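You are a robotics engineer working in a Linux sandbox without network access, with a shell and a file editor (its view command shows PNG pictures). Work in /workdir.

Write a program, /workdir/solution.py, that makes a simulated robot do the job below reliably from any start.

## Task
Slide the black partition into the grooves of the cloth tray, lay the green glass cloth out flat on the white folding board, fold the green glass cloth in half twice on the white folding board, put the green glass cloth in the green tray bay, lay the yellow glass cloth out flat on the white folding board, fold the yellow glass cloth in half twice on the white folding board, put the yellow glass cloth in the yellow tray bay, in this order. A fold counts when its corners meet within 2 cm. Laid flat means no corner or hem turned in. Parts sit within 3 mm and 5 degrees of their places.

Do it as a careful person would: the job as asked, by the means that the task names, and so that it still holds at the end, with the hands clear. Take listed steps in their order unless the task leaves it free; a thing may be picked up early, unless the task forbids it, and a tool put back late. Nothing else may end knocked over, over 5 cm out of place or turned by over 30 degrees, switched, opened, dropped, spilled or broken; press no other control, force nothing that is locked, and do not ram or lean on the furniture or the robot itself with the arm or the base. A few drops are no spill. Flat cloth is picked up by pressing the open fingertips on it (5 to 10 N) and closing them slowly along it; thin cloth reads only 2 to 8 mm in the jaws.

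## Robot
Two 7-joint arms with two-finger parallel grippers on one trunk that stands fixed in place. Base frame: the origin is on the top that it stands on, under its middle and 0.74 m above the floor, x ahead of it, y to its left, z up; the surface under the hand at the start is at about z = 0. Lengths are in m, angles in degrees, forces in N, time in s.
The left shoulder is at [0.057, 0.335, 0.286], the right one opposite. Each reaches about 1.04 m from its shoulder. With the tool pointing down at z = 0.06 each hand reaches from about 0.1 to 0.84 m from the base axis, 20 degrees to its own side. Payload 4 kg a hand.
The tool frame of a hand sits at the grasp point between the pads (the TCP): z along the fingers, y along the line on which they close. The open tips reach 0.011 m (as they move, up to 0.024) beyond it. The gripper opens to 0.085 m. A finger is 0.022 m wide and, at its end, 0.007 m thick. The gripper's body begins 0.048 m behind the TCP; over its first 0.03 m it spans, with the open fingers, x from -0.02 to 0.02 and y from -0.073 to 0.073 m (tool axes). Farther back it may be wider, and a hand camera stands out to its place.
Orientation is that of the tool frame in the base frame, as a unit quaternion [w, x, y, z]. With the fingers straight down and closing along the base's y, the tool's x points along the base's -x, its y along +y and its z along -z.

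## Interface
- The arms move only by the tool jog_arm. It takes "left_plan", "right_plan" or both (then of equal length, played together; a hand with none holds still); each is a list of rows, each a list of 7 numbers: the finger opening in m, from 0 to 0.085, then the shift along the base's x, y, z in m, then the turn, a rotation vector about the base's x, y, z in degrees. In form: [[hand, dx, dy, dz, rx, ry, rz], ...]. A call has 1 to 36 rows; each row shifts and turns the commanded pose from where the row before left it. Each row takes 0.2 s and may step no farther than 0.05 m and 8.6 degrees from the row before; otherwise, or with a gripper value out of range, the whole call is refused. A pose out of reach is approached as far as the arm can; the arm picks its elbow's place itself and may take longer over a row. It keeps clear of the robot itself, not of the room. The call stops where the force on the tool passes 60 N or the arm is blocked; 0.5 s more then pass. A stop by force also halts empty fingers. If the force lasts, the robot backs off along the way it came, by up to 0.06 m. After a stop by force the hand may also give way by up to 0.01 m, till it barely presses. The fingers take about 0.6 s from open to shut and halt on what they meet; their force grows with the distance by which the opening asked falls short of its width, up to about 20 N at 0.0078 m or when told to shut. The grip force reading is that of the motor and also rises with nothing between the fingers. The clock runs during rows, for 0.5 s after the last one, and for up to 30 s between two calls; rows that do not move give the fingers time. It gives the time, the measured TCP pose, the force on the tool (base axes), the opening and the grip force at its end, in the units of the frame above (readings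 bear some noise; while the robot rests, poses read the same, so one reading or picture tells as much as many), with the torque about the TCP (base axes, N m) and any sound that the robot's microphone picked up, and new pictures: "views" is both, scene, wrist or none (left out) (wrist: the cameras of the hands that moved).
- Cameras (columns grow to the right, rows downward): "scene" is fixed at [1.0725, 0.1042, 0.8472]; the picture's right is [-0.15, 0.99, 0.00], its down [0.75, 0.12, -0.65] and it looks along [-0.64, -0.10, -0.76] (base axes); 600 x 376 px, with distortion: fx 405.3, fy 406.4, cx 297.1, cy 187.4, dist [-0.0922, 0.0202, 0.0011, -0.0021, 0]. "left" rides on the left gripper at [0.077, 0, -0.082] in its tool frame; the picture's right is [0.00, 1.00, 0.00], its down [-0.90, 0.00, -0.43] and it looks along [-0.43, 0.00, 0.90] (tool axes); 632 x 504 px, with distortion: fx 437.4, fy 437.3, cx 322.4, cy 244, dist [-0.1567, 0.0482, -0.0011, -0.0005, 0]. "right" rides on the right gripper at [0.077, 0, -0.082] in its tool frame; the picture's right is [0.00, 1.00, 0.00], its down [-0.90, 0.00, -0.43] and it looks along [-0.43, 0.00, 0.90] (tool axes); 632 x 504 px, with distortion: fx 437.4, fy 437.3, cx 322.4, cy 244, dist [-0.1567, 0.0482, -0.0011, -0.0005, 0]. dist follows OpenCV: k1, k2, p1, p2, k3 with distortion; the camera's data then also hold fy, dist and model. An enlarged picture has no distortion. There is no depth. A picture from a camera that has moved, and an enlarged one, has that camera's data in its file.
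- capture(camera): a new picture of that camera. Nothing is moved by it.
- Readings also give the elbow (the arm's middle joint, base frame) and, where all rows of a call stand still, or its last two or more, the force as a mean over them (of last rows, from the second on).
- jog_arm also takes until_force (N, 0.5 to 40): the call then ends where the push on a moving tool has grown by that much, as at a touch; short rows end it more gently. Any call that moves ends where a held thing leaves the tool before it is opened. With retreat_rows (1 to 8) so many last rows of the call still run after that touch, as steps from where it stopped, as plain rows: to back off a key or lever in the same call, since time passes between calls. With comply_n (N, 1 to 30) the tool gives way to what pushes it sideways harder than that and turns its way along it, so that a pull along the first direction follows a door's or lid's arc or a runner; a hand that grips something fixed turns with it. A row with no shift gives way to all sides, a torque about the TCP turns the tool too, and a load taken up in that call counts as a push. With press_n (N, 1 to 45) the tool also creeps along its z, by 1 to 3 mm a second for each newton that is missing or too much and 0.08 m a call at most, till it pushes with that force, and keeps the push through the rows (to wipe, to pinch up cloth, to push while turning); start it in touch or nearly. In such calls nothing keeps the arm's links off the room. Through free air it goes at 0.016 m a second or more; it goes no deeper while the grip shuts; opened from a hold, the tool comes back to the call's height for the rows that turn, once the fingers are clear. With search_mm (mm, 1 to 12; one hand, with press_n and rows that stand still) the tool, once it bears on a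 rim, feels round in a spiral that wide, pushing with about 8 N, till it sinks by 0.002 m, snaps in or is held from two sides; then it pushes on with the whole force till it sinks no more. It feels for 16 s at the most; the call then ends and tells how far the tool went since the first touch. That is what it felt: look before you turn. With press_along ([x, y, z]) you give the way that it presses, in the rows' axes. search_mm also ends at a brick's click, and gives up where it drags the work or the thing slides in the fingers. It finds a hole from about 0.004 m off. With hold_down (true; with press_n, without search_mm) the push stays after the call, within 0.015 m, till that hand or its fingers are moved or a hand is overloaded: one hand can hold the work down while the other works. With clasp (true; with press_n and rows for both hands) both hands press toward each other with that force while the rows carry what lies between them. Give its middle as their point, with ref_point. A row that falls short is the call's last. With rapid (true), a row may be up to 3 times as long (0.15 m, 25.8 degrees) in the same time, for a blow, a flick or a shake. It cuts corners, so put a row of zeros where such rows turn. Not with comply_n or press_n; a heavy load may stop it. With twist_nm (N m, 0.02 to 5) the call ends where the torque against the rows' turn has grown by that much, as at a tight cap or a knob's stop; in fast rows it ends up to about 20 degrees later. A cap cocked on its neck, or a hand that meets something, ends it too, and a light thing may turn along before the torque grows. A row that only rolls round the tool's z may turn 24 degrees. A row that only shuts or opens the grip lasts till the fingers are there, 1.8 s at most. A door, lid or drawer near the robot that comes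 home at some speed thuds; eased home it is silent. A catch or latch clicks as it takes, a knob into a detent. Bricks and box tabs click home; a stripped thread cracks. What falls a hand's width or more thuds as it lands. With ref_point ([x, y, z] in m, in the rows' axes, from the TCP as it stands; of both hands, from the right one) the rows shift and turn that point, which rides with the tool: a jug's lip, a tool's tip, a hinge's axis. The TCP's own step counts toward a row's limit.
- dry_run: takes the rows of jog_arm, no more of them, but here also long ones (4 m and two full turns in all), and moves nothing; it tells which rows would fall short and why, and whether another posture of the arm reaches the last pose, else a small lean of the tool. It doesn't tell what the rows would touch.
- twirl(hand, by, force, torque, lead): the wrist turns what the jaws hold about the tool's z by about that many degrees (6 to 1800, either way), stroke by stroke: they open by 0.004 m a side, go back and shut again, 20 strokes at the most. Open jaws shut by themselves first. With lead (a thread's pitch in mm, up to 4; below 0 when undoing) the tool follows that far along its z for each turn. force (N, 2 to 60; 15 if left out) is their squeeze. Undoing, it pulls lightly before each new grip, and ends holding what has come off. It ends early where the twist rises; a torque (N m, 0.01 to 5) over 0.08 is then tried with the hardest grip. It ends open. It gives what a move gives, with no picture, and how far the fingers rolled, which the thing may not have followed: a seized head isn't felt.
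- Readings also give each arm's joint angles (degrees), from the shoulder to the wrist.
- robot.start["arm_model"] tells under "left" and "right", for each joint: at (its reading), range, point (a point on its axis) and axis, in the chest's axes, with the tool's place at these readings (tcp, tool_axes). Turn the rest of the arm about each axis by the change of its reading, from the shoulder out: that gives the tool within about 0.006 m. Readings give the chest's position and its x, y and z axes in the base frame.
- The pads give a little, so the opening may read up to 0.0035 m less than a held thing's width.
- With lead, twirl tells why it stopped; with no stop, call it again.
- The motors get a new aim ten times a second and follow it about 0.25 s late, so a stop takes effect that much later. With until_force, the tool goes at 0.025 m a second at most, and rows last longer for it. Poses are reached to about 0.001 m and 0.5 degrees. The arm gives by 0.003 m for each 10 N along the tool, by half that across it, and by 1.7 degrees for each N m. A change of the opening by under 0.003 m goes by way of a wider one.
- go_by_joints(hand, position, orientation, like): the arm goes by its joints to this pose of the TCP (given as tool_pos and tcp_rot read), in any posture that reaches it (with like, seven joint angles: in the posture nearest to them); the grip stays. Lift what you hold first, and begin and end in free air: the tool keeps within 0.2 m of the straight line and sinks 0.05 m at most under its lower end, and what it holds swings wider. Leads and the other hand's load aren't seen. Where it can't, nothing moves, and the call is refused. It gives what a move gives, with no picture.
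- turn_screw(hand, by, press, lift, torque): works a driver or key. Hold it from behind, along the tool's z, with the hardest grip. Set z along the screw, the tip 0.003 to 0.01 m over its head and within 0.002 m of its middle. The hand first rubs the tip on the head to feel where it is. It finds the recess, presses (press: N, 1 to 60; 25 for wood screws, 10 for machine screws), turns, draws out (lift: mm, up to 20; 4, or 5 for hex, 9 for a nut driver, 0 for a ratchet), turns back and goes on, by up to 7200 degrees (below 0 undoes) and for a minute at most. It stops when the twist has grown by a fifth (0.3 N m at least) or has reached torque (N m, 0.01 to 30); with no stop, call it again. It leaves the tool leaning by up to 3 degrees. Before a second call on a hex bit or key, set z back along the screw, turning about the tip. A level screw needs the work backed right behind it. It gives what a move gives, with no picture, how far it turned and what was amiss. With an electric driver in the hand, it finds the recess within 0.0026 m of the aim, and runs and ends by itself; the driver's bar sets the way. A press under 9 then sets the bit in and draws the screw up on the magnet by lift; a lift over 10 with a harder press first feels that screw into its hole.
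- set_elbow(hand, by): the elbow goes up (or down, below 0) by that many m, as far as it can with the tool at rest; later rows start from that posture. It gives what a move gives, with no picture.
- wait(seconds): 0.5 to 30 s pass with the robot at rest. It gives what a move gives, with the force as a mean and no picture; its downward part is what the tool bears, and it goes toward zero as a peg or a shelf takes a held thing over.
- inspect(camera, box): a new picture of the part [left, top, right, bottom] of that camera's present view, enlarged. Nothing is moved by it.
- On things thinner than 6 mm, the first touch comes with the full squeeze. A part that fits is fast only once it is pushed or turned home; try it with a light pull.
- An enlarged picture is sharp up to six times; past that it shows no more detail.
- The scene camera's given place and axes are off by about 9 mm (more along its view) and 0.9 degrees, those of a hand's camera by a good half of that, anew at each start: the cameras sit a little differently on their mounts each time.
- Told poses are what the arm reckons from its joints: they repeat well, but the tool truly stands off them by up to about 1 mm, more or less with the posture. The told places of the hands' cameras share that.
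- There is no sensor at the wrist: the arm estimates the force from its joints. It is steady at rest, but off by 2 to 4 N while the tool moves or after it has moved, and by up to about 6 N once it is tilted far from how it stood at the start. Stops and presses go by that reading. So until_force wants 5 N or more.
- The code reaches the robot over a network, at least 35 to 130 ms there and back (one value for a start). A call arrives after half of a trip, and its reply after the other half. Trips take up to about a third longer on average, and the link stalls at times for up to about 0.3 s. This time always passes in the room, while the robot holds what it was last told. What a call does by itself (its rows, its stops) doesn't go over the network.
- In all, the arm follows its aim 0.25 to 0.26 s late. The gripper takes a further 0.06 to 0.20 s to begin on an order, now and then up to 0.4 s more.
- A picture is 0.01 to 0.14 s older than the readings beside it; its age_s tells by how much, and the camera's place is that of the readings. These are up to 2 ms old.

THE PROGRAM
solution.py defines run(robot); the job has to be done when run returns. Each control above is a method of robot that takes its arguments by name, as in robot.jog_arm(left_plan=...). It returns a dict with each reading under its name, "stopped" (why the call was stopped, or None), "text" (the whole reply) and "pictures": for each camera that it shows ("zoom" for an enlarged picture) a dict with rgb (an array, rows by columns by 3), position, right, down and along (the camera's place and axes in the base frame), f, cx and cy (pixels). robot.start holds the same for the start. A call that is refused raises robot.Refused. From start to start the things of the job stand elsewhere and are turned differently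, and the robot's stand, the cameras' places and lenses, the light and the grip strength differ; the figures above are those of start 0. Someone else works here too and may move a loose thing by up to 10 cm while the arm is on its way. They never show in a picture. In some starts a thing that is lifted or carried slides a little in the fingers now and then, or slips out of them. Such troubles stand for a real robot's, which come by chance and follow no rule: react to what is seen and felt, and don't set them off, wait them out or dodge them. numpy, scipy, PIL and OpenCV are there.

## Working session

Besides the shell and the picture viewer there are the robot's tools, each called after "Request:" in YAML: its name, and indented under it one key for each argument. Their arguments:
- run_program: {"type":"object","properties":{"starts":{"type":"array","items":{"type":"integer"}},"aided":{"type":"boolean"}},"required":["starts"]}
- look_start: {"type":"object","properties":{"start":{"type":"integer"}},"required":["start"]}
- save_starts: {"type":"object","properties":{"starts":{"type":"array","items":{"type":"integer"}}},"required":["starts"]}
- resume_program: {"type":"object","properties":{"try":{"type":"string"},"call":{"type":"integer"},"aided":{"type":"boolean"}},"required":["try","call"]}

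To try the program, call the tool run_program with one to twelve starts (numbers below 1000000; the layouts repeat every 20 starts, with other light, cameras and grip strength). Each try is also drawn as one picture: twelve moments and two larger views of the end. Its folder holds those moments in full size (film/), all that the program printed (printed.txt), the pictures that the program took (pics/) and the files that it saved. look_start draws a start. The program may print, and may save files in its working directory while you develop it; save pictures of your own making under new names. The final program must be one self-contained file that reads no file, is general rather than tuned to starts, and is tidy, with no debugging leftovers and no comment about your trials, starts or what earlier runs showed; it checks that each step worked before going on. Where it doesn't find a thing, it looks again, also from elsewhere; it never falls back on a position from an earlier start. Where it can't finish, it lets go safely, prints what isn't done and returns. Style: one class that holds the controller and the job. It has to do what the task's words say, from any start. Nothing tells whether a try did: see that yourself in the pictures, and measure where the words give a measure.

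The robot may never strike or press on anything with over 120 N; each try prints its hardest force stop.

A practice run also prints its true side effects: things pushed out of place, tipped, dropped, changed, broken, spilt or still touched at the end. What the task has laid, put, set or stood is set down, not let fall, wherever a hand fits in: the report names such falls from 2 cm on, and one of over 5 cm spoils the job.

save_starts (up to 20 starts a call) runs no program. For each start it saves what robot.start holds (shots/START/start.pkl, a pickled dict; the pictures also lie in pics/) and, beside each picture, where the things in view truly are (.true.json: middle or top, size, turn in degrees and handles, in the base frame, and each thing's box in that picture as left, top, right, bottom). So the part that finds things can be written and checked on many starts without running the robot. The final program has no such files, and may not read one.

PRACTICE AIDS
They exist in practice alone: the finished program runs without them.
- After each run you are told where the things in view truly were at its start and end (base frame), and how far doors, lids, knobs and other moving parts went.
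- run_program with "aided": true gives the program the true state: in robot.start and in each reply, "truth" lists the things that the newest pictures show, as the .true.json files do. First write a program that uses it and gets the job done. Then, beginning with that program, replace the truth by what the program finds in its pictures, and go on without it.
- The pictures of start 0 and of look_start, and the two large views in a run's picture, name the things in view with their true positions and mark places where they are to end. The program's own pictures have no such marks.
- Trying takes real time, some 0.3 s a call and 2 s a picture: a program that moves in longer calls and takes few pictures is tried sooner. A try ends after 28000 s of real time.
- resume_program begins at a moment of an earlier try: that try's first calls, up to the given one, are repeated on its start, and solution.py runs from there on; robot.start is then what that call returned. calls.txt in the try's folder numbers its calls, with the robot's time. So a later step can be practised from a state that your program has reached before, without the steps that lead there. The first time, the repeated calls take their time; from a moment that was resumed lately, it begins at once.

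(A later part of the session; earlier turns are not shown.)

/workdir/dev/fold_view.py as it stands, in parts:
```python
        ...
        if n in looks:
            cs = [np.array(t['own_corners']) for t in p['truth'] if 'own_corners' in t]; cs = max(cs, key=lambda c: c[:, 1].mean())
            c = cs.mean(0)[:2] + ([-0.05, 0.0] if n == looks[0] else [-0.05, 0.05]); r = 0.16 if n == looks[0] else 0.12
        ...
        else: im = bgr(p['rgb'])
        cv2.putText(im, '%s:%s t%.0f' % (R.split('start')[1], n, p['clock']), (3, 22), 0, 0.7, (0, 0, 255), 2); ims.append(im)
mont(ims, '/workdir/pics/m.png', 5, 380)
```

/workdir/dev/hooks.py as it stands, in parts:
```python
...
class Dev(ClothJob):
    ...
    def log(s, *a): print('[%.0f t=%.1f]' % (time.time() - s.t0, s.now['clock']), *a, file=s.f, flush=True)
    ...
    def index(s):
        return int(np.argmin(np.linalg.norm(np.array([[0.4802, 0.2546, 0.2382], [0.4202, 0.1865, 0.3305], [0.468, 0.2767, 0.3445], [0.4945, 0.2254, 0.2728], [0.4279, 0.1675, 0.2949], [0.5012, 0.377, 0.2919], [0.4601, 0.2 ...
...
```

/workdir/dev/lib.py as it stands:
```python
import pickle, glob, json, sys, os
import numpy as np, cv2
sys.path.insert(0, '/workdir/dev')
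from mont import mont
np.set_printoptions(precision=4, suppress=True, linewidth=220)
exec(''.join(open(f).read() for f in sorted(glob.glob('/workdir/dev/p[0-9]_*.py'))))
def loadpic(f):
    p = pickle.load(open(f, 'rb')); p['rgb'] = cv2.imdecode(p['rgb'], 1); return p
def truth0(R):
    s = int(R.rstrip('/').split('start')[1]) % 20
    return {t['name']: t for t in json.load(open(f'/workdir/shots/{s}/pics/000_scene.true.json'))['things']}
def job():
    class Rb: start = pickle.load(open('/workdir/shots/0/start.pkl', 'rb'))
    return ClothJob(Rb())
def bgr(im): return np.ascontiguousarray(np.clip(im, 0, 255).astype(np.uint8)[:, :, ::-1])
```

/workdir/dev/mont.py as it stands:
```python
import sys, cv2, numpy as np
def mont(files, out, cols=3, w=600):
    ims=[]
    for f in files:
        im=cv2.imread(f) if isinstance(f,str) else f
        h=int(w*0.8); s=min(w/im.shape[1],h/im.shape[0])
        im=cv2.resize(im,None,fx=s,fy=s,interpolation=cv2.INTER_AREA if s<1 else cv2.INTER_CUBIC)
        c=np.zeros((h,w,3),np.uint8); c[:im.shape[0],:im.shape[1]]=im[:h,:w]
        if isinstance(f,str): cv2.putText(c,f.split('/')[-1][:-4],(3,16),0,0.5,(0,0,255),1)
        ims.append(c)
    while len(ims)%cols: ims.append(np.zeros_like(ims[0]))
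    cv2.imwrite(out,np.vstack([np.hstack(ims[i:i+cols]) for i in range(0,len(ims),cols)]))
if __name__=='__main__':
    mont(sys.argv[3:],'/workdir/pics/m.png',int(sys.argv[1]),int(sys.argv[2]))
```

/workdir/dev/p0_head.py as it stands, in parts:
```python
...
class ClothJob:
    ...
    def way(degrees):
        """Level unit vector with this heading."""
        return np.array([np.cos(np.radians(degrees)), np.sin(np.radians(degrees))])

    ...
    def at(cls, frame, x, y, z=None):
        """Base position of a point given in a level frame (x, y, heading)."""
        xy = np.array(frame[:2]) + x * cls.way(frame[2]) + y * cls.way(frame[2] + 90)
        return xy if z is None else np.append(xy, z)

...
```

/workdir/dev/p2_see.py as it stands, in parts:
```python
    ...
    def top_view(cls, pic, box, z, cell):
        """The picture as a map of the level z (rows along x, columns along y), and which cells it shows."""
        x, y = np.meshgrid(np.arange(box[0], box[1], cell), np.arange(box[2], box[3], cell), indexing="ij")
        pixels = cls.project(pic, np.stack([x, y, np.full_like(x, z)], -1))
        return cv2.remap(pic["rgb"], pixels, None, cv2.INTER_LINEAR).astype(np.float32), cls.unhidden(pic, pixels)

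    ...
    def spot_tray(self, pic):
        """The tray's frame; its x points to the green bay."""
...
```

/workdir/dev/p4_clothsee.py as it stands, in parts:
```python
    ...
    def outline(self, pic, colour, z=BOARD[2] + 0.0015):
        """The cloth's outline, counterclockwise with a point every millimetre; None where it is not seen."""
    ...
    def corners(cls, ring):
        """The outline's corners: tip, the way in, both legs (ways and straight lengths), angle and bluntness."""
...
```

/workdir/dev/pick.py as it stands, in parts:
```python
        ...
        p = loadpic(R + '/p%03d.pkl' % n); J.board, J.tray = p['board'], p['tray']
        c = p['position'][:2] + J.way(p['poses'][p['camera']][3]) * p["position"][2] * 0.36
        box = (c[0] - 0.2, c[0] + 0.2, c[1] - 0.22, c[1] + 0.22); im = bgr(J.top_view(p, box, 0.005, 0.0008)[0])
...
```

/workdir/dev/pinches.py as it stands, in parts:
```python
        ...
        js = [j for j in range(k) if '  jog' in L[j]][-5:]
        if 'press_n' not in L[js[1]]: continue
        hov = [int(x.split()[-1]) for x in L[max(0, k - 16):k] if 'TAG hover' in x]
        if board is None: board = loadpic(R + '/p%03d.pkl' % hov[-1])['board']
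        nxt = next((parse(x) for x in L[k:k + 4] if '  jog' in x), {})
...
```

```bash
cd /workdir/dev; sed -i "s/        if 'press_n' not in L\[js\[1\]\]: continue/        if 'press_n' not in L[js[1]] or any(set(parse(L[j])) != set(parse(L[js[1]])) for j in js) or '  jog' not in L[k-1]: continue/" pinches.py; python3 pinches.py 033; cd /workdir;  grep -A1 "left the tool" runs/033_start*/log.txt | grep jog | cut -c1-130 | sed 's/runs.033_//; s/.log.txt//'
```

```text
434 [ 39  15  26 174 153  15  12]
start0 267 r [   0.659    0.032    0.031 -130.714] lean 1 edge -0.050 F [ 0.6 -1.2  6.8] 0.0015 0.0 0.0 33
start0 385 r [   0.459    0.046    0.031 -235.128] lean 0 edge -0.096 F [-1.5 -1.2  6.9] 0.0012 0.0012 0.0 41
start0 704 l [  0.424   0.      0.031 133.482] lean 0 edge -0.061 F [-1.  -2.5 10.7] 0.0 0.0 -1 63
start0 909 r [   0.496   -0.025    0.106 -108.392] lean 0 edge -0.049 F [-1.1  0.1  0.9] 0.0 0.0 0.0 79
start0 1068 r [   0.476   -0.007    0.105 -123.949] lean 0 edge -0.067 F [-1.6 -1.  -0.1] 0.0 0.0 0.0 91
start0 1888 r [   0.461   -0.009    0.034 -117.581] lean 0 edge -0.065 F [-5.   0.4  8.9] 0.0015 0.0012 0.0 152
start1 93 r [   0.681   -0.149    0.026 -103.325] lean 0 edge 0.076 F [ 1.4 -0.7  6.8] 0.0008 0.0008 0.0008 23
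start1 199 r [  0.522   0.106   0.214 -44.05 ] lean 0 edge -0.159 F [-0.5  0.6  0.4] 0.0 0.0 -1 33
start1 307 r [  0.497   0.122   0.215 -19.226] lean 0 edge -0.134 F [-0.7 -0.5  0.4] 0.0 0.0 -1 42
start11 376 l [  0.388   0.231   0.031 145.087] lean 1 edge -0.026 F [ 3.1  2.9 11.3] 0.0008 0.0008 -1 44
start11 459 l [  0.603   0.141   0.033 188.147] lean 1 edge -0.104 F [-0.6 -1.1 10.9] 0.0 0.0 -1 50
start11 584 l [  0.505   0.083   0.082 115.989] lean 0 edge -0.106 F [-0.2 -1.5 -1.3] 0.0 0.0 -1 60
start11 976 r [  0.517   0.153   0.218 -57.898] lean 3 edge -0.155 F [1.  0.3 0.1] 0.0 0.0 -1 89
start11 1022 l [  0.628   0.162   0.034 220.602] lean 0 edge -0.080 F [-1.5  0.6 -3.1] 0.0 0.0 -1 94
start11 1359 l [  0.504   0.07    0.031 157.155] lean 0 edge -0.093 F [-0.6  0.3 10. ] 0.0 0.0 -1 120
start2 89 r [  0.654  -0.174   0.027 -92.755] lean 0 edge 0.100 F [1.6 0.1 9. ] 0.0 0.0 0.0 23
start3 302 r [   0.422    0.007    0.031 -221.836] lean 0 edge -0.061 F [-0.5  1.1  8.3] 0.0008 0.0008 -1 39
start3 328 l [  0.56    0.156   0.031 151.983] lean 0 edge -0.127 F [0.2 2.8 8.4] 0.0015 0.0013 0.0013 41
start3 438 r [   0.454   -0.007    0.03  -218.899] lean 0 edge -0.066 F [0.  0.1 9.9] 0.0 0.0 -1 50
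start3 644 r [   0.418    0.008    0.03  -219.624] lean 0 edge -0.057 F [-0.7  2.2  9.5] 0.0 0.0 -1 66
start4 189 r [   0.629   -0.01     0.03  -139.29 ] lean 0 edge -0.063 F [ 2.2 -1.1  7.8] 0.0012 0.0 -1 30
start4 214 r [   0.622   -0.001    0.03  -139.143] lean 1 edge -0.072 F [ 2.6 -0.7  5.7] 0.0009 0.0009 -1 33
start4 239 r [   0.632    0.009    0.03  -142.296] lean 1 edge -0.076 F [ 2.7 -1.8  6.8] 0.0009 0.0009 0.0009 35
start5 98 r [  0.551  -0.142   0.027 -99.406] lean 0 edge 0.120 F [ 4.9 -0.9  5.7] 0.0007 0.0007 0.0007 23
start5 162 l [  0.416   0.124   0.031 252.341] lean 0 edge -0.146 F [-1.9  1.1  9.8] 0.0023 0.0013 0.0 29
start5 436 l [  0.465   0.056   0.032 144.109] lean 1 edge -0.078 F [-0.5 -0.8 10.6] 0.0013 0.0013 0.0 49
start5 656 r [   0.404    0.187    0.031 -100.139] lean 1 edge -0.142 F [0.1 0.2 9.1] 0.0 0.0 -1 66
start5 813 l [ 0.401  0.131  0.031 96.486] lean 0 edge -0.139 F [-2.1 -1.2  9.5] 0.0 0.0 -1 77
start5 1004 l [  0.525   0.268   0.032 191.478] lean 1 edge -0.066 F [-0.6 -2.4  9.4] 0.0 0.0 -1 92
start5 1134 r [   0.564    0.039    0.032 -205.07 ] lean 0 edge -0.043 F [ 3.2 -1.6  6.7] 0.0007 0.0003 0.0003 104
start5 1295 r [   0.473    0.112    0.195 -118.564] lean 0 edge -0.134 F [ 0.6 -1.1 -2. ] 0.0 0.0 -1 118
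start5 1383 r [   0.465    0.061    0.033 -175.529] lean 0 edge -0.083 F [ 0.8 -2.2  8. ] 0.0 0.0 0.0 125
start5 1403 r [   0.472    0.033    0.031 -176.563] lean 0 edge -0.055 F [ 1.2 -1.7 10.1] 0.0003 0.0 0.0 127
start5 1423 r [   0.47     0.042    0.031 -178.51 ] lean 0 edge -0.064 F [ 4.6 -3.5  9.1] 0.0 0.0 0.0 129
start5 1443 r [   0.472    0.049    0.031 -182.75 ] lean 0 edge -0.071 F [ 1.8 -3.3  6.5] 0.0 0.0 0.0 131
start5 1458 r [   0.472    0.052    0.031 -186.423] lean 0 edge -0.074 F [ 2.  -3.6  5.1] 0.0 0.0 0.0 133
start5 1649 r [   0.56     0.081    0.031 -196.325] lean 0 edge -0.048 F [-0.6 -2.6  8.3] 0.0007 0.0003 0.0003 149
start5 1672 r [   0.568    0.098    0.031 -193.098] lean 1 edge -0.040 F [ 0.4 -4.   7.1] 0.0 0.0 0.0 152
start5 1985 r [   0.557    0.02     0.031 -178.854] lean 0 edge -0.042 F [ 1.1 -1.   5.9] 0.0017 0.0 -1 177
start5 2343 r [   0.45     0.084    0.031 -154.458] lean 0 edge -0.106 F [ 3.7 -4.7  9.1] 0.0013 0.0013 0.0 202
start6 91 r [   0.641   -0.173    0.027 -112.842] lean 0 edge 0.150 F [ 2.4 -0.7  8. ] 0.0009 0.0003 0.0003 23
start7 356 r [  0.438  -0.01    0.096 -55.538] lean 0 edge -0.063 F [0.  0.  0.2] 0.0 0.0 0.0 41
start8 91 r [   0.642   -0.225    0.026 -108.965] lean 0 edge 0.152 F [ 1.5 -3.3  5.6] 0.0007 0.0007 0.0 23
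start8 148 l [  0.51    0.106   0.032 165.75 ] lean 0 edge -0.148 F [ 0.3 -0.8  8.3] 0.0 0.0 -1 28
start8 293 r [  0.435  -0.      0.095 -90.648] lean 0 edge -0.073 F [-1.9 -0.2  0.4] 0.0 0.0 0.0 39
start8 349 r [   0.55     0.036    0.03  -158.683] lean 1 edge -0.109 F [-1.8 -1.2  7.4] 0.0007 0.0005 0.0005 43
start8 434 r [   0.505   -0.015    0.088 -224.667] lean 0 edge -0.058 F [-1.3 -0.2  0. ] 0.0 0.0 0.0 51
start8 1107 r [  0.482   0.11    0.234 -15.628] lean 0 edge -0.120 F [-1.8 -0.5 -0.3] 0.0 0.0 -1 98
start8 1170 r [   0.611   -0.021    0.031 -183.669] lean 1 edge -0.052 F [0.1 0.3 8.1] 0.0016 0.0012 0.0005 103
start8 1443 r [  0.415  -0.009   0.095 -64.108] lean 0 edge -0.053 F [-1.5  0.4 -0.4] 0.0 0.0 0.0 123
start8 2224 r [   0.457   -0.027    0.136 -188.833] lean 0 edge -0.046 F [-1.2 -1.6 -0.2] 0.0 0.0 0.0 181
start8 2247 r [   0.464   -0.008    0.122 -192.857] lean 0 edge -0.065 F [-0.6  0.1 -1.4] 0.0 0.0 0.0 183
start8 2305 r [   0.558    0.082    0.034 -195.288] lean 0 edge -0.150 F [-2.  -2.9  6.6] 0.0016 0.0005 0.0005 187
start9 101 r [   0.604   -0.214    0.026 -100.55 ] lean 0 edge 0.140 F [ 1.3 -0.4  6.9] 0.0019 0.0006 0.0006 23
start9 1023 r [  0.492   0.032   0.031 -92.755] lean 0 edge -0.106 F [-0.4 -0.9  9.5] 0.0013 0.0006 0.0006 87
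start9 1142 r [  0.46    0.052   0.032 -93.241] lean 1 edge -0.126 F [-1.3 -1.4  7.1] 0.0013 0.0013 0.0 95
start9 1230 l [  0.483   0.024   0.03  151.983] lean 0 edge -0.098 F [-0.6 -1.6  7.5] 0.0032 0.0013 0.0013 101
start9 1393 l [  0.453   0.094   0.032 170.825] lean 0 edge -0.142 F [-3.   1.5 11.8] 0.0019 0.0006 -1 112
start9 1643 r [   0.518    0.033    0.03  -181.833] lean 1 edge -0.107 F [ 1.4 -2.9 11.7] 0.0013 0.0013 0.0 129
start9 1765 l [  0.451   0.052   0.031 232.823] lean 0 edge -0.126 F [-1.6 -0.6  8.4] 0.0003 0.0 -1 139
start9 1803 r [  0.394  -0.172   0.164 -51.03 ] lean 0 edge 0.098 F [ 1.6 -0.8  0.5] 0.0 0.0 0.0 148
start9 1817 r [  0.395  -0.172   0.163 -51.183] lean 0 edge 0.098 F [ 2.  -2.2 -1.3] 0.0 0.0 0.0 151
start9 2232 r [   0.496   -0.005    0.093 -218.283] lean 0 edge -0.069 F [-0.1 -0.3 -0.6] 0.0 0.0 0.0 189
start9 2403 r [   0.482   -0.043    0.124 -210.018] lean 0 edge -0.031 F [ 1.4 -0.6  0.6] 0.0 0.0 -1 204
l edge 4 0
l board 200 11
l table 3 0
r edge 11 0
r board 189 35
r table 27 8
start0-[1406 t=388.5]   jog 18 {} ('r', [0.498, 0.166, 0.366, -202.484, 10.72, 12.055], 'F', [-2.4, -1.8, 0.0], '
start0-[4136 t=1211.7]   jog 1 {} ('l', [0.607, 0.079, 0.032, 205.878, 0.026, -0.112], 'F', [0.7, -1.2, 0.8], 'o'
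start0-[6231 t=1890.7]   jog 21 {} ('r', [0.479, 0.053, 0.213, -101.607, 0.388, 0.612], 'F', [-0.9, 0.8, 2.6], 'o
start11-[147 t=65.3]   jog 11 {'rapid': True} ('r', [0.364, -0.312, 0.254, -74.382, 5.063, -0.533], 'F', [1.0, -1
start2-[1201 t=366.9]   jog 19 {} ('l', [0.737, 0.208, 0.296, 217.307, 12.278, -1.914], 'F', [0.0, -1.7, 0.6], 'o
start3-[961 t=308.3]   jog 11 {'rapid': True} ('r', [0.41, -0.081, 0.18, -194.947, -0.168, 0.485], 'F', [0.7, 3.1
start4-[144 t=65.5]   jog 7 {} ('l', [0.368, 0.131, 0.118, 90.0, 0.0, -0.324], 'F', [1.5, -2.2, -0.1], 'o', 0.0, 
start5-[503 t=166.1]   jog 17 {} ('l', [0.433, -0.086, 0.39, 182.635, -0.234, 0.224], 'F', [-1.6, -3.8, 0.9], 'o'
start5-[1625 t=439.0]   jog 15 {} ('l', [0.445, -0.035, 0.373, 165.864, 0.256, 0.199], 'F', [-0.5, -1.8, -1.3], '
start5-[8031 t=2346.3]   jog 16 {} ('r', [0.438, 0.191, 0.334, -166.52, 4.52, 7.696], 'F', [0.8, -1.0, 1.1], 'o',
start5-[8417 t=2441.3]   jog 23 {} ('r', [0.435, 0.208, 0.323, -180.345, 5.184, 7.668], 'F', [3.0, -2.4, 0.3], 'o
start8-[240 t=93.1]   jog 8 {'rapid': True} ('r', [0.473, -0.339, 0.22, -97.865, 0.346, 0.301], 'F', [-3.1, 0.3, 
start8-[4078 t=1173.7]   jog 18 {} ('r', [0.557, 0.141, 0.367, -181.162, 13.265, 13.455], 'F', [-1.8, 1.0, -0.1],
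start8-[7975 t=2305.5]   jog 3 {} ('r', [0.556, 0.082, 0.05, -195.401, 0.196, -0.258], 'F', [-0.5, -0.4, -0.6], '
start8-[9440 t=2671.8]   jog 1 {} ('l', [0.48, 0.032, 0.033, 248.81, 0.005, -0.413], 'F', [2.0, -0.2, 2.0], 'o', 
start9-[258 t=101.1]   jog 2 {} ('r', [0.601, -0.214, 0.038, -100.55, 0.146, -0.176], 'F', [0.6, -1.0, 0.6], 'o',
start9-[1003 t=281.1]   jog 16 {} ('l', [0.66, 0.232, 0.274, 198.529, -0.494, -1.242], 'F', [-1.4, -1.2, 0.2], 'o
start9-[4148 t=1144.9]   jog 17 {} ('r', [0.47, 0.163, 0.352, -69.296, 6.611, 8.96], 'F', [0.3, -0.8, 1.0], 'o', 
start9-[4429 t=1241.0]   jog 8 {'rapid': True} ('r', [0.381, -0.333, 0.264, -71.608, 0.067, 0.093], 'F', [2.0, -2
start9-[4926 t=1393.8]   jog 2 {} ('l', [0.452, 0.094, 0.043, 170.939, 0.105, -0.123], 'F', [-0.8, -1.5, -0.5], '
start9-[5780 t=1647.2]   jog 17 {} ('r', [0.478, 0.244, 0.39, -179.647, 15.307, 21.315], 'F', [0.6, -1.7, -1.6], 
```

```bash
cd /workdir; grep -h NOTE runs/033_start*/log.txt | sed 's/.*NOTE //; s/[0-9.]\+/N/g' | cut -c1-170 | sort | uniq -c | sort -rn | head -12; awk '/t=18[0-9]|t=19[0-9]/' runs/033_start1/log.txt | head -24 | cut -c1-260; cd dev;  python3 - <<'E'
from lib import *
J = job(); ims = []
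for s in (3, 7, 11, 0, 4, 2, 6, 8):
    R = '/workdir/runs/033_start%d' % s
    tags = [(l.split()[-2], int(l.split()[-1])) for l in open(R + '/log.txt') if ' TAG ' in l]
    k = [t for t, n in tags].index('hover')
    for t, n in tags[k:k + 2]:
        p = loadpic(R + '/p%03d.pkl' % n); J.board, J.tray = p['board'], p['tray']
        pose = p['poses'][p['camera']]
        if t == 'hover': c = pose[:2] + 0.01 * J.way(pose[3]); r = 0.075
        else: c = p['position'][:2] + J.way(pose[3]) * p["position"][2] * 0.33 + [0, -0.05]; r = 0.2
        if t != 'hover' and s in (2, 6, 8): continue
        box = (c[0] - r, c[0] + r, c[1] - r, c[1] + r); cell = r / 200; im = bgr(J.top_view(p, box, 0.002, cell)[0])
        px = lambda q: (int((q[1] - box[2]) / cell), int((q[0] - box[0]) / cell))
        for th in p['truth']:
            for k, q in enumerate(th.get('own_corners', [])): cv2.circle(im, px(q), 3, (255, 0, 255), 1); cv2.putText(im, str(k), (px(q)[0] + 6, px(q)[1]), 0, 0.5, (255, 0, 255), 1)
        if t == 'hover':
            w = p['grip'][p['camera']]
            for sg in (1, -1): cv2.polylines(im, [np.int32([px(J.at([*pose[:2], pose[3]], x, sg * y)) for x, y in ((-.011, w / 2), (.011, w / 2), (.011, w / 2 + .007), (-.011, w / 2 + .007))])], True, (0, 0, 255), 1)
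        cv2.putText(im, '%s:%s t%.0f' % (s, n, p['clock']), (3, 22), 0, 0.7, (0, 0, 255), 2); ims.append(im)
mont(ims, '/workdir/pics/m.png', 5, 380)
E
```

```text
    602 ['stops so far: N']
    254 ['stops so far: N, the hardest at N N']
    105 ['right hand out of reach, approached as far as the arm can: row N (row N: the arm would meet the other arm; short by N m and N degrees)']
     25 ['right hand out of reach, approached as far as the arm can: row N (row N: the arm would meet the other arm; short by N m and N degrees)', 'stops so far: N']
     11 ['stopped in row N (right hand): the held thing left the tool; the commanded pose is now the measured one']
      6 ['stopped in row N (left hand): the held thing left the tool; the commanded pose is now the measured one']
      6 ["right hand out of reach, approached as far as the arm can: row N (row N: the arm would meet the robot's body; short by N m and N degrees)"]
      4 ['right hand out of reach, approached as far as the arm can: row N (row N: the arm would meet the other arm; short by N m and N degrees)', 'stops so far: N, the hardest a
      4 ["stopped in row N (left hand): the force on the tool changed by as much as was asked; the commanded pose now lies on the row's line, as far along as the tool got"]
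      2 ['stops so far: N', 'stopped in row N (right hand): the held thing left the tool; the commanded pose is now the measured one']
      2 ['stops so far: N', 'stopped in row N (left hand): the held thing left the tool; the commanded pose is now the measured one']
      2 ['stops so far: N', 'stopped in row N (left hand): the arm was blocked (arm near the other arm); the commanded pose is now the measured one']
[585 t=183.5]   jog 18 {} ('l', [0.661, 0.241, 0.037, 168.066, -0.252, -0.204], 'F', [0.6, -0.4, 1.3], 'o', 0.0032, 'j7', 24.6, 'el', [0.39, 0.19, 0.5]) ('r', [0.661, -0.001, 0.037, -232.311, 0.05, 0.103], 'F', [0.6, -0.5, 0.1], 'o', 0.0024, 'j7', -63.5, 'el',
[588 t=184.3]   jog 1 {} ('r', [0.661, -0.001, 0.033, -232.311, 0.0, 0.0], 'F', [0.5, -1.0, 0.6], 'o', 0.0024, 'j7', -63.5, 'el', [0.36, -0.06, 0.41])
[601 t=187.0]   jog 7 {'press_n': 6.0} ('r', [0.662, -0.0, 0.027, -232.311, 0.052, -0.153], 'F', [0.8, 0.0, 2.0], 'o', 0.0564, 'j7', -63.6, 'el', [0.36, -0.06, 0.41])
[606 t=188.4]   jog 3 {} ('r', [0.661, -0.001, 0.088, -232.311, 0.052, -0.153], 'F', [0.2, 0.4, 0.0], 'o', 0.0564, 'j7', -65.3, 'el', [0.36, -0.07, 0.44])
[617 t=192.2] NOTE ['right hand out of reach, approached as far as the arm can: row 16 (row 16: the arm would meet the other arm; short by 0.011 m and 11.0 degrees)']
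[617 t=192.2]   jog 20 {'rapid': True} ('r', [0.506, 0.11, 0.224, -43.943, 0.256, 0.021], 'F', [-0.7, -0.6, 0.3], 'o', 0.0853, 'j7', 64.1, 'el', [0.41, -0.18, 0.46])
[620 t=192.2]   pic 32 right
[620 t=192.2] TAG look 32
[620 t=192.2] apex [-0.0103  0.0174] 0.9916447210208534 0.2367586237631427 0.9896514185702138
[624 t=194.0] NOTE ['right hand out of reach, approached as far as the arm can: row 1 (row 1: the arm would meet the other arm; short by 0.033 m and 15.0 degrees)']
[624 t=194.0]   jog 7 {'rapid': True} ('r', [0.506, 0.11, 0.225, -44.05, 0.255, 0.02], 'F', [-0.9, -0.3, 0.3], 'o', 0.0443, 'j7', 64.0, 'el', [0.41, -0.18, 0.46])
[626 t=194.0]   pic 33 right
[626 t=194.0] agreement right 0.99
[626 t=194.0] TAG hover 33
[629 t=195.1] NOTE ['right hand out of reach, approached as far as the arm can: row 1 (row 1: the arm would meet the other arm; short by 0.025 m and 7.0 degrees)']
[629 t=195.1]   jog 8 {} ('r', [0.506, 0.11, 0.225, -44.05, 0.255, 0.02], 'F', [-1.0, -0.3, 0.1], 'o', 0.0443, 'j7', 64.0, 'el', [0.41, -0.18, 0.46])
[634 t=196.9]   jog 6 {'press_n': 6.0} ('r', [0.522, 0.106, 0.214, -44.05, 0.106, -0.043], 'F', [-0.5, 0.6, 0.4], 'o', 0.0116, 'j7', 66.6, 'el', [0.42, -0.18, 0.45])
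[637 t=197.7]   jog 1 {} ('r', [0.522, 0.106, 0.218, -43.901, 0.149, 0.063], 'F', [-0.6, 0.5, -0.2], 'o', 0.0116, 'j7', 66.8, 'el', [0.41, -0.18, 0.46])
[640 t=199.0]   jog 1 {} ('r', [0.522, 0.106, 0.218, -44.05, 0.149, 0.063], 'F', [-0.6, 0.2, -0.4], 'o', 0.0, 'j7', 66.8, 'el', [0.41, -0.18, 0.46])
[642 t=199.8] NOTE ['right hand out of reach, approached as far as the arm can: row 1 (row 1: the arm would meet the other arm; short by 0.005 m and 0.0 degrees)']
[642 t=199.8]   jog 2 {} ('r', [0.522, 0.106, 0.222, -44.05, 0.149, 0.063], 'F', [-0.7, 0.2, -0.1], 'o', 0.0, 'j7', 67.1, 'el', [0.41, -0.18, 0.46])
[642 t=199.8] pinch False 0.044 [('right', 0.0)]
[642 t=199.8] MISS 0.044 [('right', 0.0)]
```

View /workdir/pics/m.png

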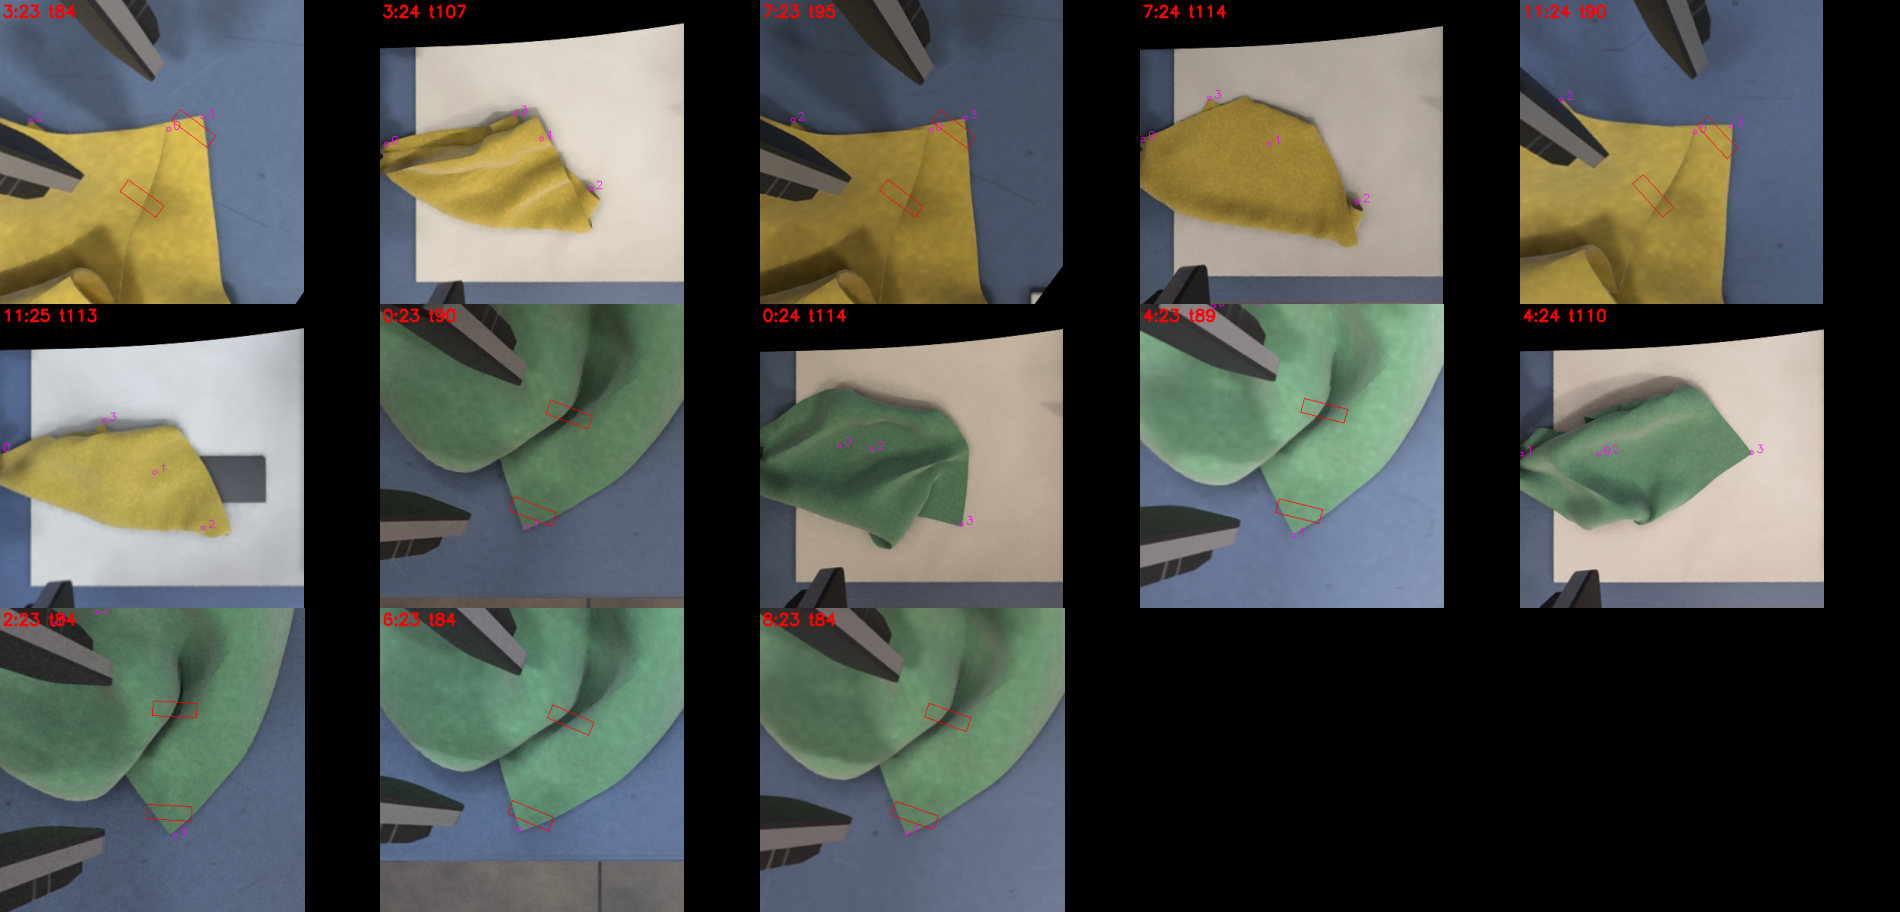

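```bash
cd /workdir; for s in 1 4 6 7; do grep "] pinch" runs/033_start$s/log.txt | tail -1; done; grep -l inspect dev/*.py; grep -h -B4 "t=281.1.*NOTE" runs/033_start9/log.txt | grep pinch; cd dev; cat > merit.py <<'E'
from lib import *
J = job()
for R in sorted(glob.glob('/workdir/runs/%s_start*' % sys.argv[1])):
    L = open(R + '/log.txt').read().split('\n'); last = None
    for k, l in enumerate(L):
        if ' TAG look' in l: last = int(l.split()[-1])
        if '] state 0.9' in l or '] state 1.0' in l:
            p = loadpic(R + '/p%03d.pkl' % last); J.board, J.tray = p['board'], p['tray']
            cs = max((t for t in p['truth'] if 'own_corners' in t), key=lambda t: t['lies_open']); colour = cs['name'].split()[0]
            ring = J.outline(p, colour); found = J.corners(ring); out = []
            for q in np.array(cs['own_corners']):
                near = [c for c in found if np.linalg.norm(c.tip - q[:2]) < 0.04]
                c = max(near, key=lambda c: c.merit, default=None)
                inside = cv2.pointPolygonTest(ring.astype(np.float32), tuple(map(float, q[:2])), True)
                out.append('in%3.0f z%2.0f ' % (inside * 1000, q[2] * 1000) + ('m%.2f a%3.0f l%3.0f e%2.0f' % (c.merit, c.angle, c.lengths.min() * 1000, np.linalg.norm(c.tip - q[:2]) * 1000) if c else ' ' * 19))
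            print(R.split('start')[1].rjust(2), str(last).rjust(3), ' | '.join(out))
E
python3 merit.py 033 | awk 'NR%2==1' ; python3 - <<'E'
from lib import *
J = job(); ims=[]
for n in (14,15,16):
    p=loadpic('/workdir/runs/033_start3/p%03d.pkl'%n); ims.append(bgr(p['rgb']))
    print(n, J.spot_tray(p))
ims.append(cv2.imread(sorted(glob.glob('/workdir/runs/033_start10/film/*'))[-1]))
ims.append(bgr(loadpic('/workdir/runs/033_start10/p017.pkl')['rgb']))
ims.append(bgr(loadpic('/workdir/runs/033_start10/p019.pkl')['rgb']))
mont(ims,'/workdir/pics/m.png',3,600)
print(glob.glob('/workdir/runs/033_start10/film/*')[-3:])
E
```

```text
[1709 t=491.9] pinch True 0.05 [('left', 0.0043)]
[2155 t=599.8] pinch True 0.05 [('left', 0.0071)]
[1287 t=348.8] pinch True 0.05 [('left', 0.0028)]
[2316 t=589.2] pinch True 0.05 [('left', 0.0035)]
dev/e7.py
[988 t=278.4] pinch True 0.044 [('right', 0.0019)]
 0  32 in -3 z 6 m0.88 a 81 l105 e 2 | in -1 z 6 m0.01 a128 l 30 e 2 | in  9 z 6 m0.08 a116 l 21 e11 | in 28 z 6 m0.01 a132 l 69 e39
 0  54 in -2 z 6 m0.12 a 70 l 27 e 2 | in  8 z 6 m0.06 a117 l 18 e18 | in -3 z 6 m0.52 a 85 l 30 e 3 | in -2 z 6 m0.57 a 81 l 33 e 2
 0  58 in -3 z 6 m0.48 a 72 l 69 e 1 | in  7 z 6 m0.08 a116 l 18 e17 | in -4 z 6 m0.93 a 86 l168 e 3 | in -2 z 7 m0.75 a 85 l 36 e 2
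 0  60 in -2 z 6 m0.50 a 72 l 75 e 0 | in  7 z 6 m0.07 a117 l 18 e17 | in -3 z 6 m0.26 a 93 l 21 e 3 | in -1 z 8 m0.73 a 83 l 36 e 1
 0  62 in -3 z 6 m0.49 a 72 l 75 e 0 | in  8 z 6 m0.05 a120 l 21 e18 | in -3 z 6 m0.70 a 86 l102 e 3 | in -2 z 8 m0.75 a 83 l 39 e 1
 0  66 in -2 z 6 m0.64 a 81 l 45 e 1 | in  8 z 6 m0.06 a118 l 21 e18 | in -4 z 6 m0.82 a 87 l105 e 3 | in -1 z 8 m0.66 a 81 l 33 e 1
 0  68 in -2 z 6 m0.89 a 81 l105 e 0 | in  8 z 6 m0.08 a115 l 18 e17 | in -4 z 6 m0.57 a 92 l 24 e 2 | in -1 z 8 m0.66 a 81 l 33 e 1
 0  70 in -3 z 6 m0.68 a 80 l105 e 0 | in  8 z 6 m0.03 a122 l 21 e17 | in -3 z 6 m0.54 a 85 l 93 e 2 | in -1 z 8 m0.66 a 80 l 36 e 1
 1  49 in -0 z10 m0.37 a 70 l 39 e 3 | in -3 z 7 m0.54 a 83 l 48 e 4 | in  8 z 6 m0.01 a134 l 57 e 9 | in -1 z 6 m0.25 a 92 l 24 e 3
 1  51 in -3 z 6 m0.43 a 70 l 81 e 1 | in -3 z 7 m0.69 a 79 l 57 e 2 | in -4 z 6 m0.91 a 82 l 96 e 2 | in -2 z 6 m0.49 a 81 l 93 e 2
 2  36 in -4 z 6 m0.84 a 80 l 93 e 3 | in  9 z 6 m0.03 a123 l 30 e17 | in -3 z 7 m0.58 a101 l 48 e 2 | in -2 z11 m1.00 a 89 l171 e 2
 2  39 in -4 z 6 m0.57 a 73 l 84 e 4 | in  9 z 6 m0.09 a115 l 18 e19 | in -2 z 7 m1.00 a 88 l183 e 1 | in -4 z10 m0.93 a 83 l 84 e 2
 2  41 in -5 z 6 m0.64 a 75 l 75 e 4 | in  9 z 6 m0.07 a118 l 21 e17 | in -2 z 7 m0.99 a 90 l177 e 1 | in -3 z10 m0.99 a 86 l 96 e 3
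 3  32 in -2 z 8 m0.58 a 76 l 93 e 1 | in -4 z 6 m0.51 a 83 l213 e 1 | in -5 z 6 m0.60 a102 l 84 e 6 | in -2 z 7 m0.99 a 89 l 66 e 1
 3  34 in -2 z 6 m0.56 a 75 l 84 e 1 | in -4 z 6 m0.61 a 83 l216 e 1 | in -5 z 6 m0.53 a101 l 42 e 4 | in -2 z 7 m1.00 a 89 l120 e 1
 3  36 in -3 z 6 m0.70 a 77 l 96 e 1 | in -4 z 6 m0.45 a 82 l216 e 2 | in -6 z 6 m0.54 a102 l 45 e 4 | in -3 z 7 m0.99 a 89 l123 e 2
 3  43 in -2 z 9 m0.75 a 78 l 78 e 1 | in -4 z 6 m0.51 a 83 l 30 e 3 | in-10 z 6 m0.02 a124 l 18 e10 | in -3 z 6 m1.00 a 88 l 72 e 2
 3  45 in -2 z 9 m0.66 a 76 l 78 e 1 | in -4 z 6 m0.72 a 89 l 33 e 3 | in -5 z 6 m0.89 a 95 l 96 e 4 | in -3 z 7 m1.00 a 87 l123 e 2
 3  47 in -2 z 8 m0.75 a 77 l 78 e 1 | in -4 z 7 m0.76 a 89 l 36 e 2 | in -5 z 6 m0.93 a 93 l 90 e 3 | in -2 z 7 m1.00 a 88 l132 e 1
 3  51 in -2 z 9 m0.99 a 86 l 78 e 1 | in -4 z 6 m0.74 a 87 l 36 e 3 | in -5 z 6 m0.89 a 95 l 90 e 4 | in -3 z 6 m0.88 a 91 l 51 e 2
 3  53 in -1 z 8 m0.93 a 83 l 72 e 0 | in -4 z 6 m0.77 a 88 l 36 e 3 | in -6 z 6 m0.88 a 95 l 96 e 5 | in -2 z 7 m0.97 a 91 l114 e 2
 3  55 in -2 z 8 m0.92 a 82 l 75 e 0 | in -4 z 7 m0.76 a 87 l 36 e 3 | in -6 z 6 m0.89 a 95 l 99 e 4 | in -3 z 7 m0.94 a 93 l123 e 2
 3  59 in -2 z 9 m0.79 a 79 l 72 e 1 | in -4 z 6 m0.62 a 83 l 39 e 3 | in -7 z 6 m0.88 a 95 l162 e 7 | in -2 z 7 m0.98 a 91 l114 e 2
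 3  61 in -2 z 8 m0.89 a 81 l 69 e 1 | in -5 z 6 m0.63 a 83 l 48 e 3 | in -7 z 6 m0.88 a 95 l111 e 7 | in -3 z 7 m0.97 a 92 l123 e 2
 3  63 in -1 z 8 m0.88 a 81 l 75 e 1 | in -4 z 6 m0.79 a 84 l201 e 4 | in -7 z 6 m0.93 a 93 l117 e 7 | in -3 z 7 m0.97 a 92 l114 e 2
 3  67 in -2 z 9 m0.99 a 86 l 78 e 0 | in -3 z 6 m0.94 a 85 l201 e 2 | in -7 z 6 m0.84 a 96 l105 e 6 | in -2 z 7 m0.84 a 91 l 45 e 2
 3  69 in -2 z 9 m0.83 a 80 l 84 e 0 | in -4 z 6 m0.61 a 83 l 42 e 2 | in -7 z 6 m0.85 a 96 l165 e 7 | in -3 z 7 m0.97 a 91 l144 e 2
 4  31 in -4 z 6 m1.00 a 88 l186 e 2 | in 23 z 6                     | in 19 z 6 m0.29 a101 l 12 e28 | in -5 z 6 m0.62 a101 l 54 e 6
 4  36 in -2 z 6 m0.77 a 88 l 36 e 1 | in 23 z 6 m0.20 a110 l 24 e38 | in 13 z 6 m0.12 a115 l 39 e17 | in -4 z 6 m0.11 a113 l 15 e 5
 4  52 in -3 z 6 m0.28 a 85 l 24 e 1 | in -2 z 9 m0.57 a 76 l 39 e 0 | in -2 z 6 m0.94 a 90 l 84 e 2 | in  3 z20 m0.53 a 79 l 24 e 6
 4  54 in -4 z 6 m0.43 a 70 l 84 e 1 | in -2 z10 m0.91 a 82 l225 e 0 | in -3 z 6 m1.00 a 87 l117 e 2 | in  2 z18 m0.58 a 79 l 30 e 4
 6  38 in  2 z20 m0.49 a 72 l 51 e 9 | in -3 z 9 m0.71 a 79 l228 e 2 | in -3 z 8 m0.77 a 84 l 39 e 2 | in -1 z 6 m0.87 a 87 l 81 e 3
 7  54 in -5 z 6 m0.74 a 77 l 69 e 3 | in -1 z 9 m0.79 a 83 l 57 e 2 | in -2 z 9 m0.99 a 86 l 96 e 2 | in -5 z 6 m0.99 a 90 l 63 e 4
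 9  32 in -3 z 6 m0.03 a 70 l102 e 2 | in -2 z 6 m0.87 a 96 l180 e 2 | in 16 z 6 m0.01 a129 l 24 e32 | in  9 z28 m0.45 a101 l 30 e13
14 None
15 [0.5165 0.4357 0.4547]
16 None
['/workdir/runs/033_start10/film/07_35s.png', '/workdir/runs/033_start10/film/09_49s.png', '/workdir/runs/033_start10/film/11_59s.png']
```

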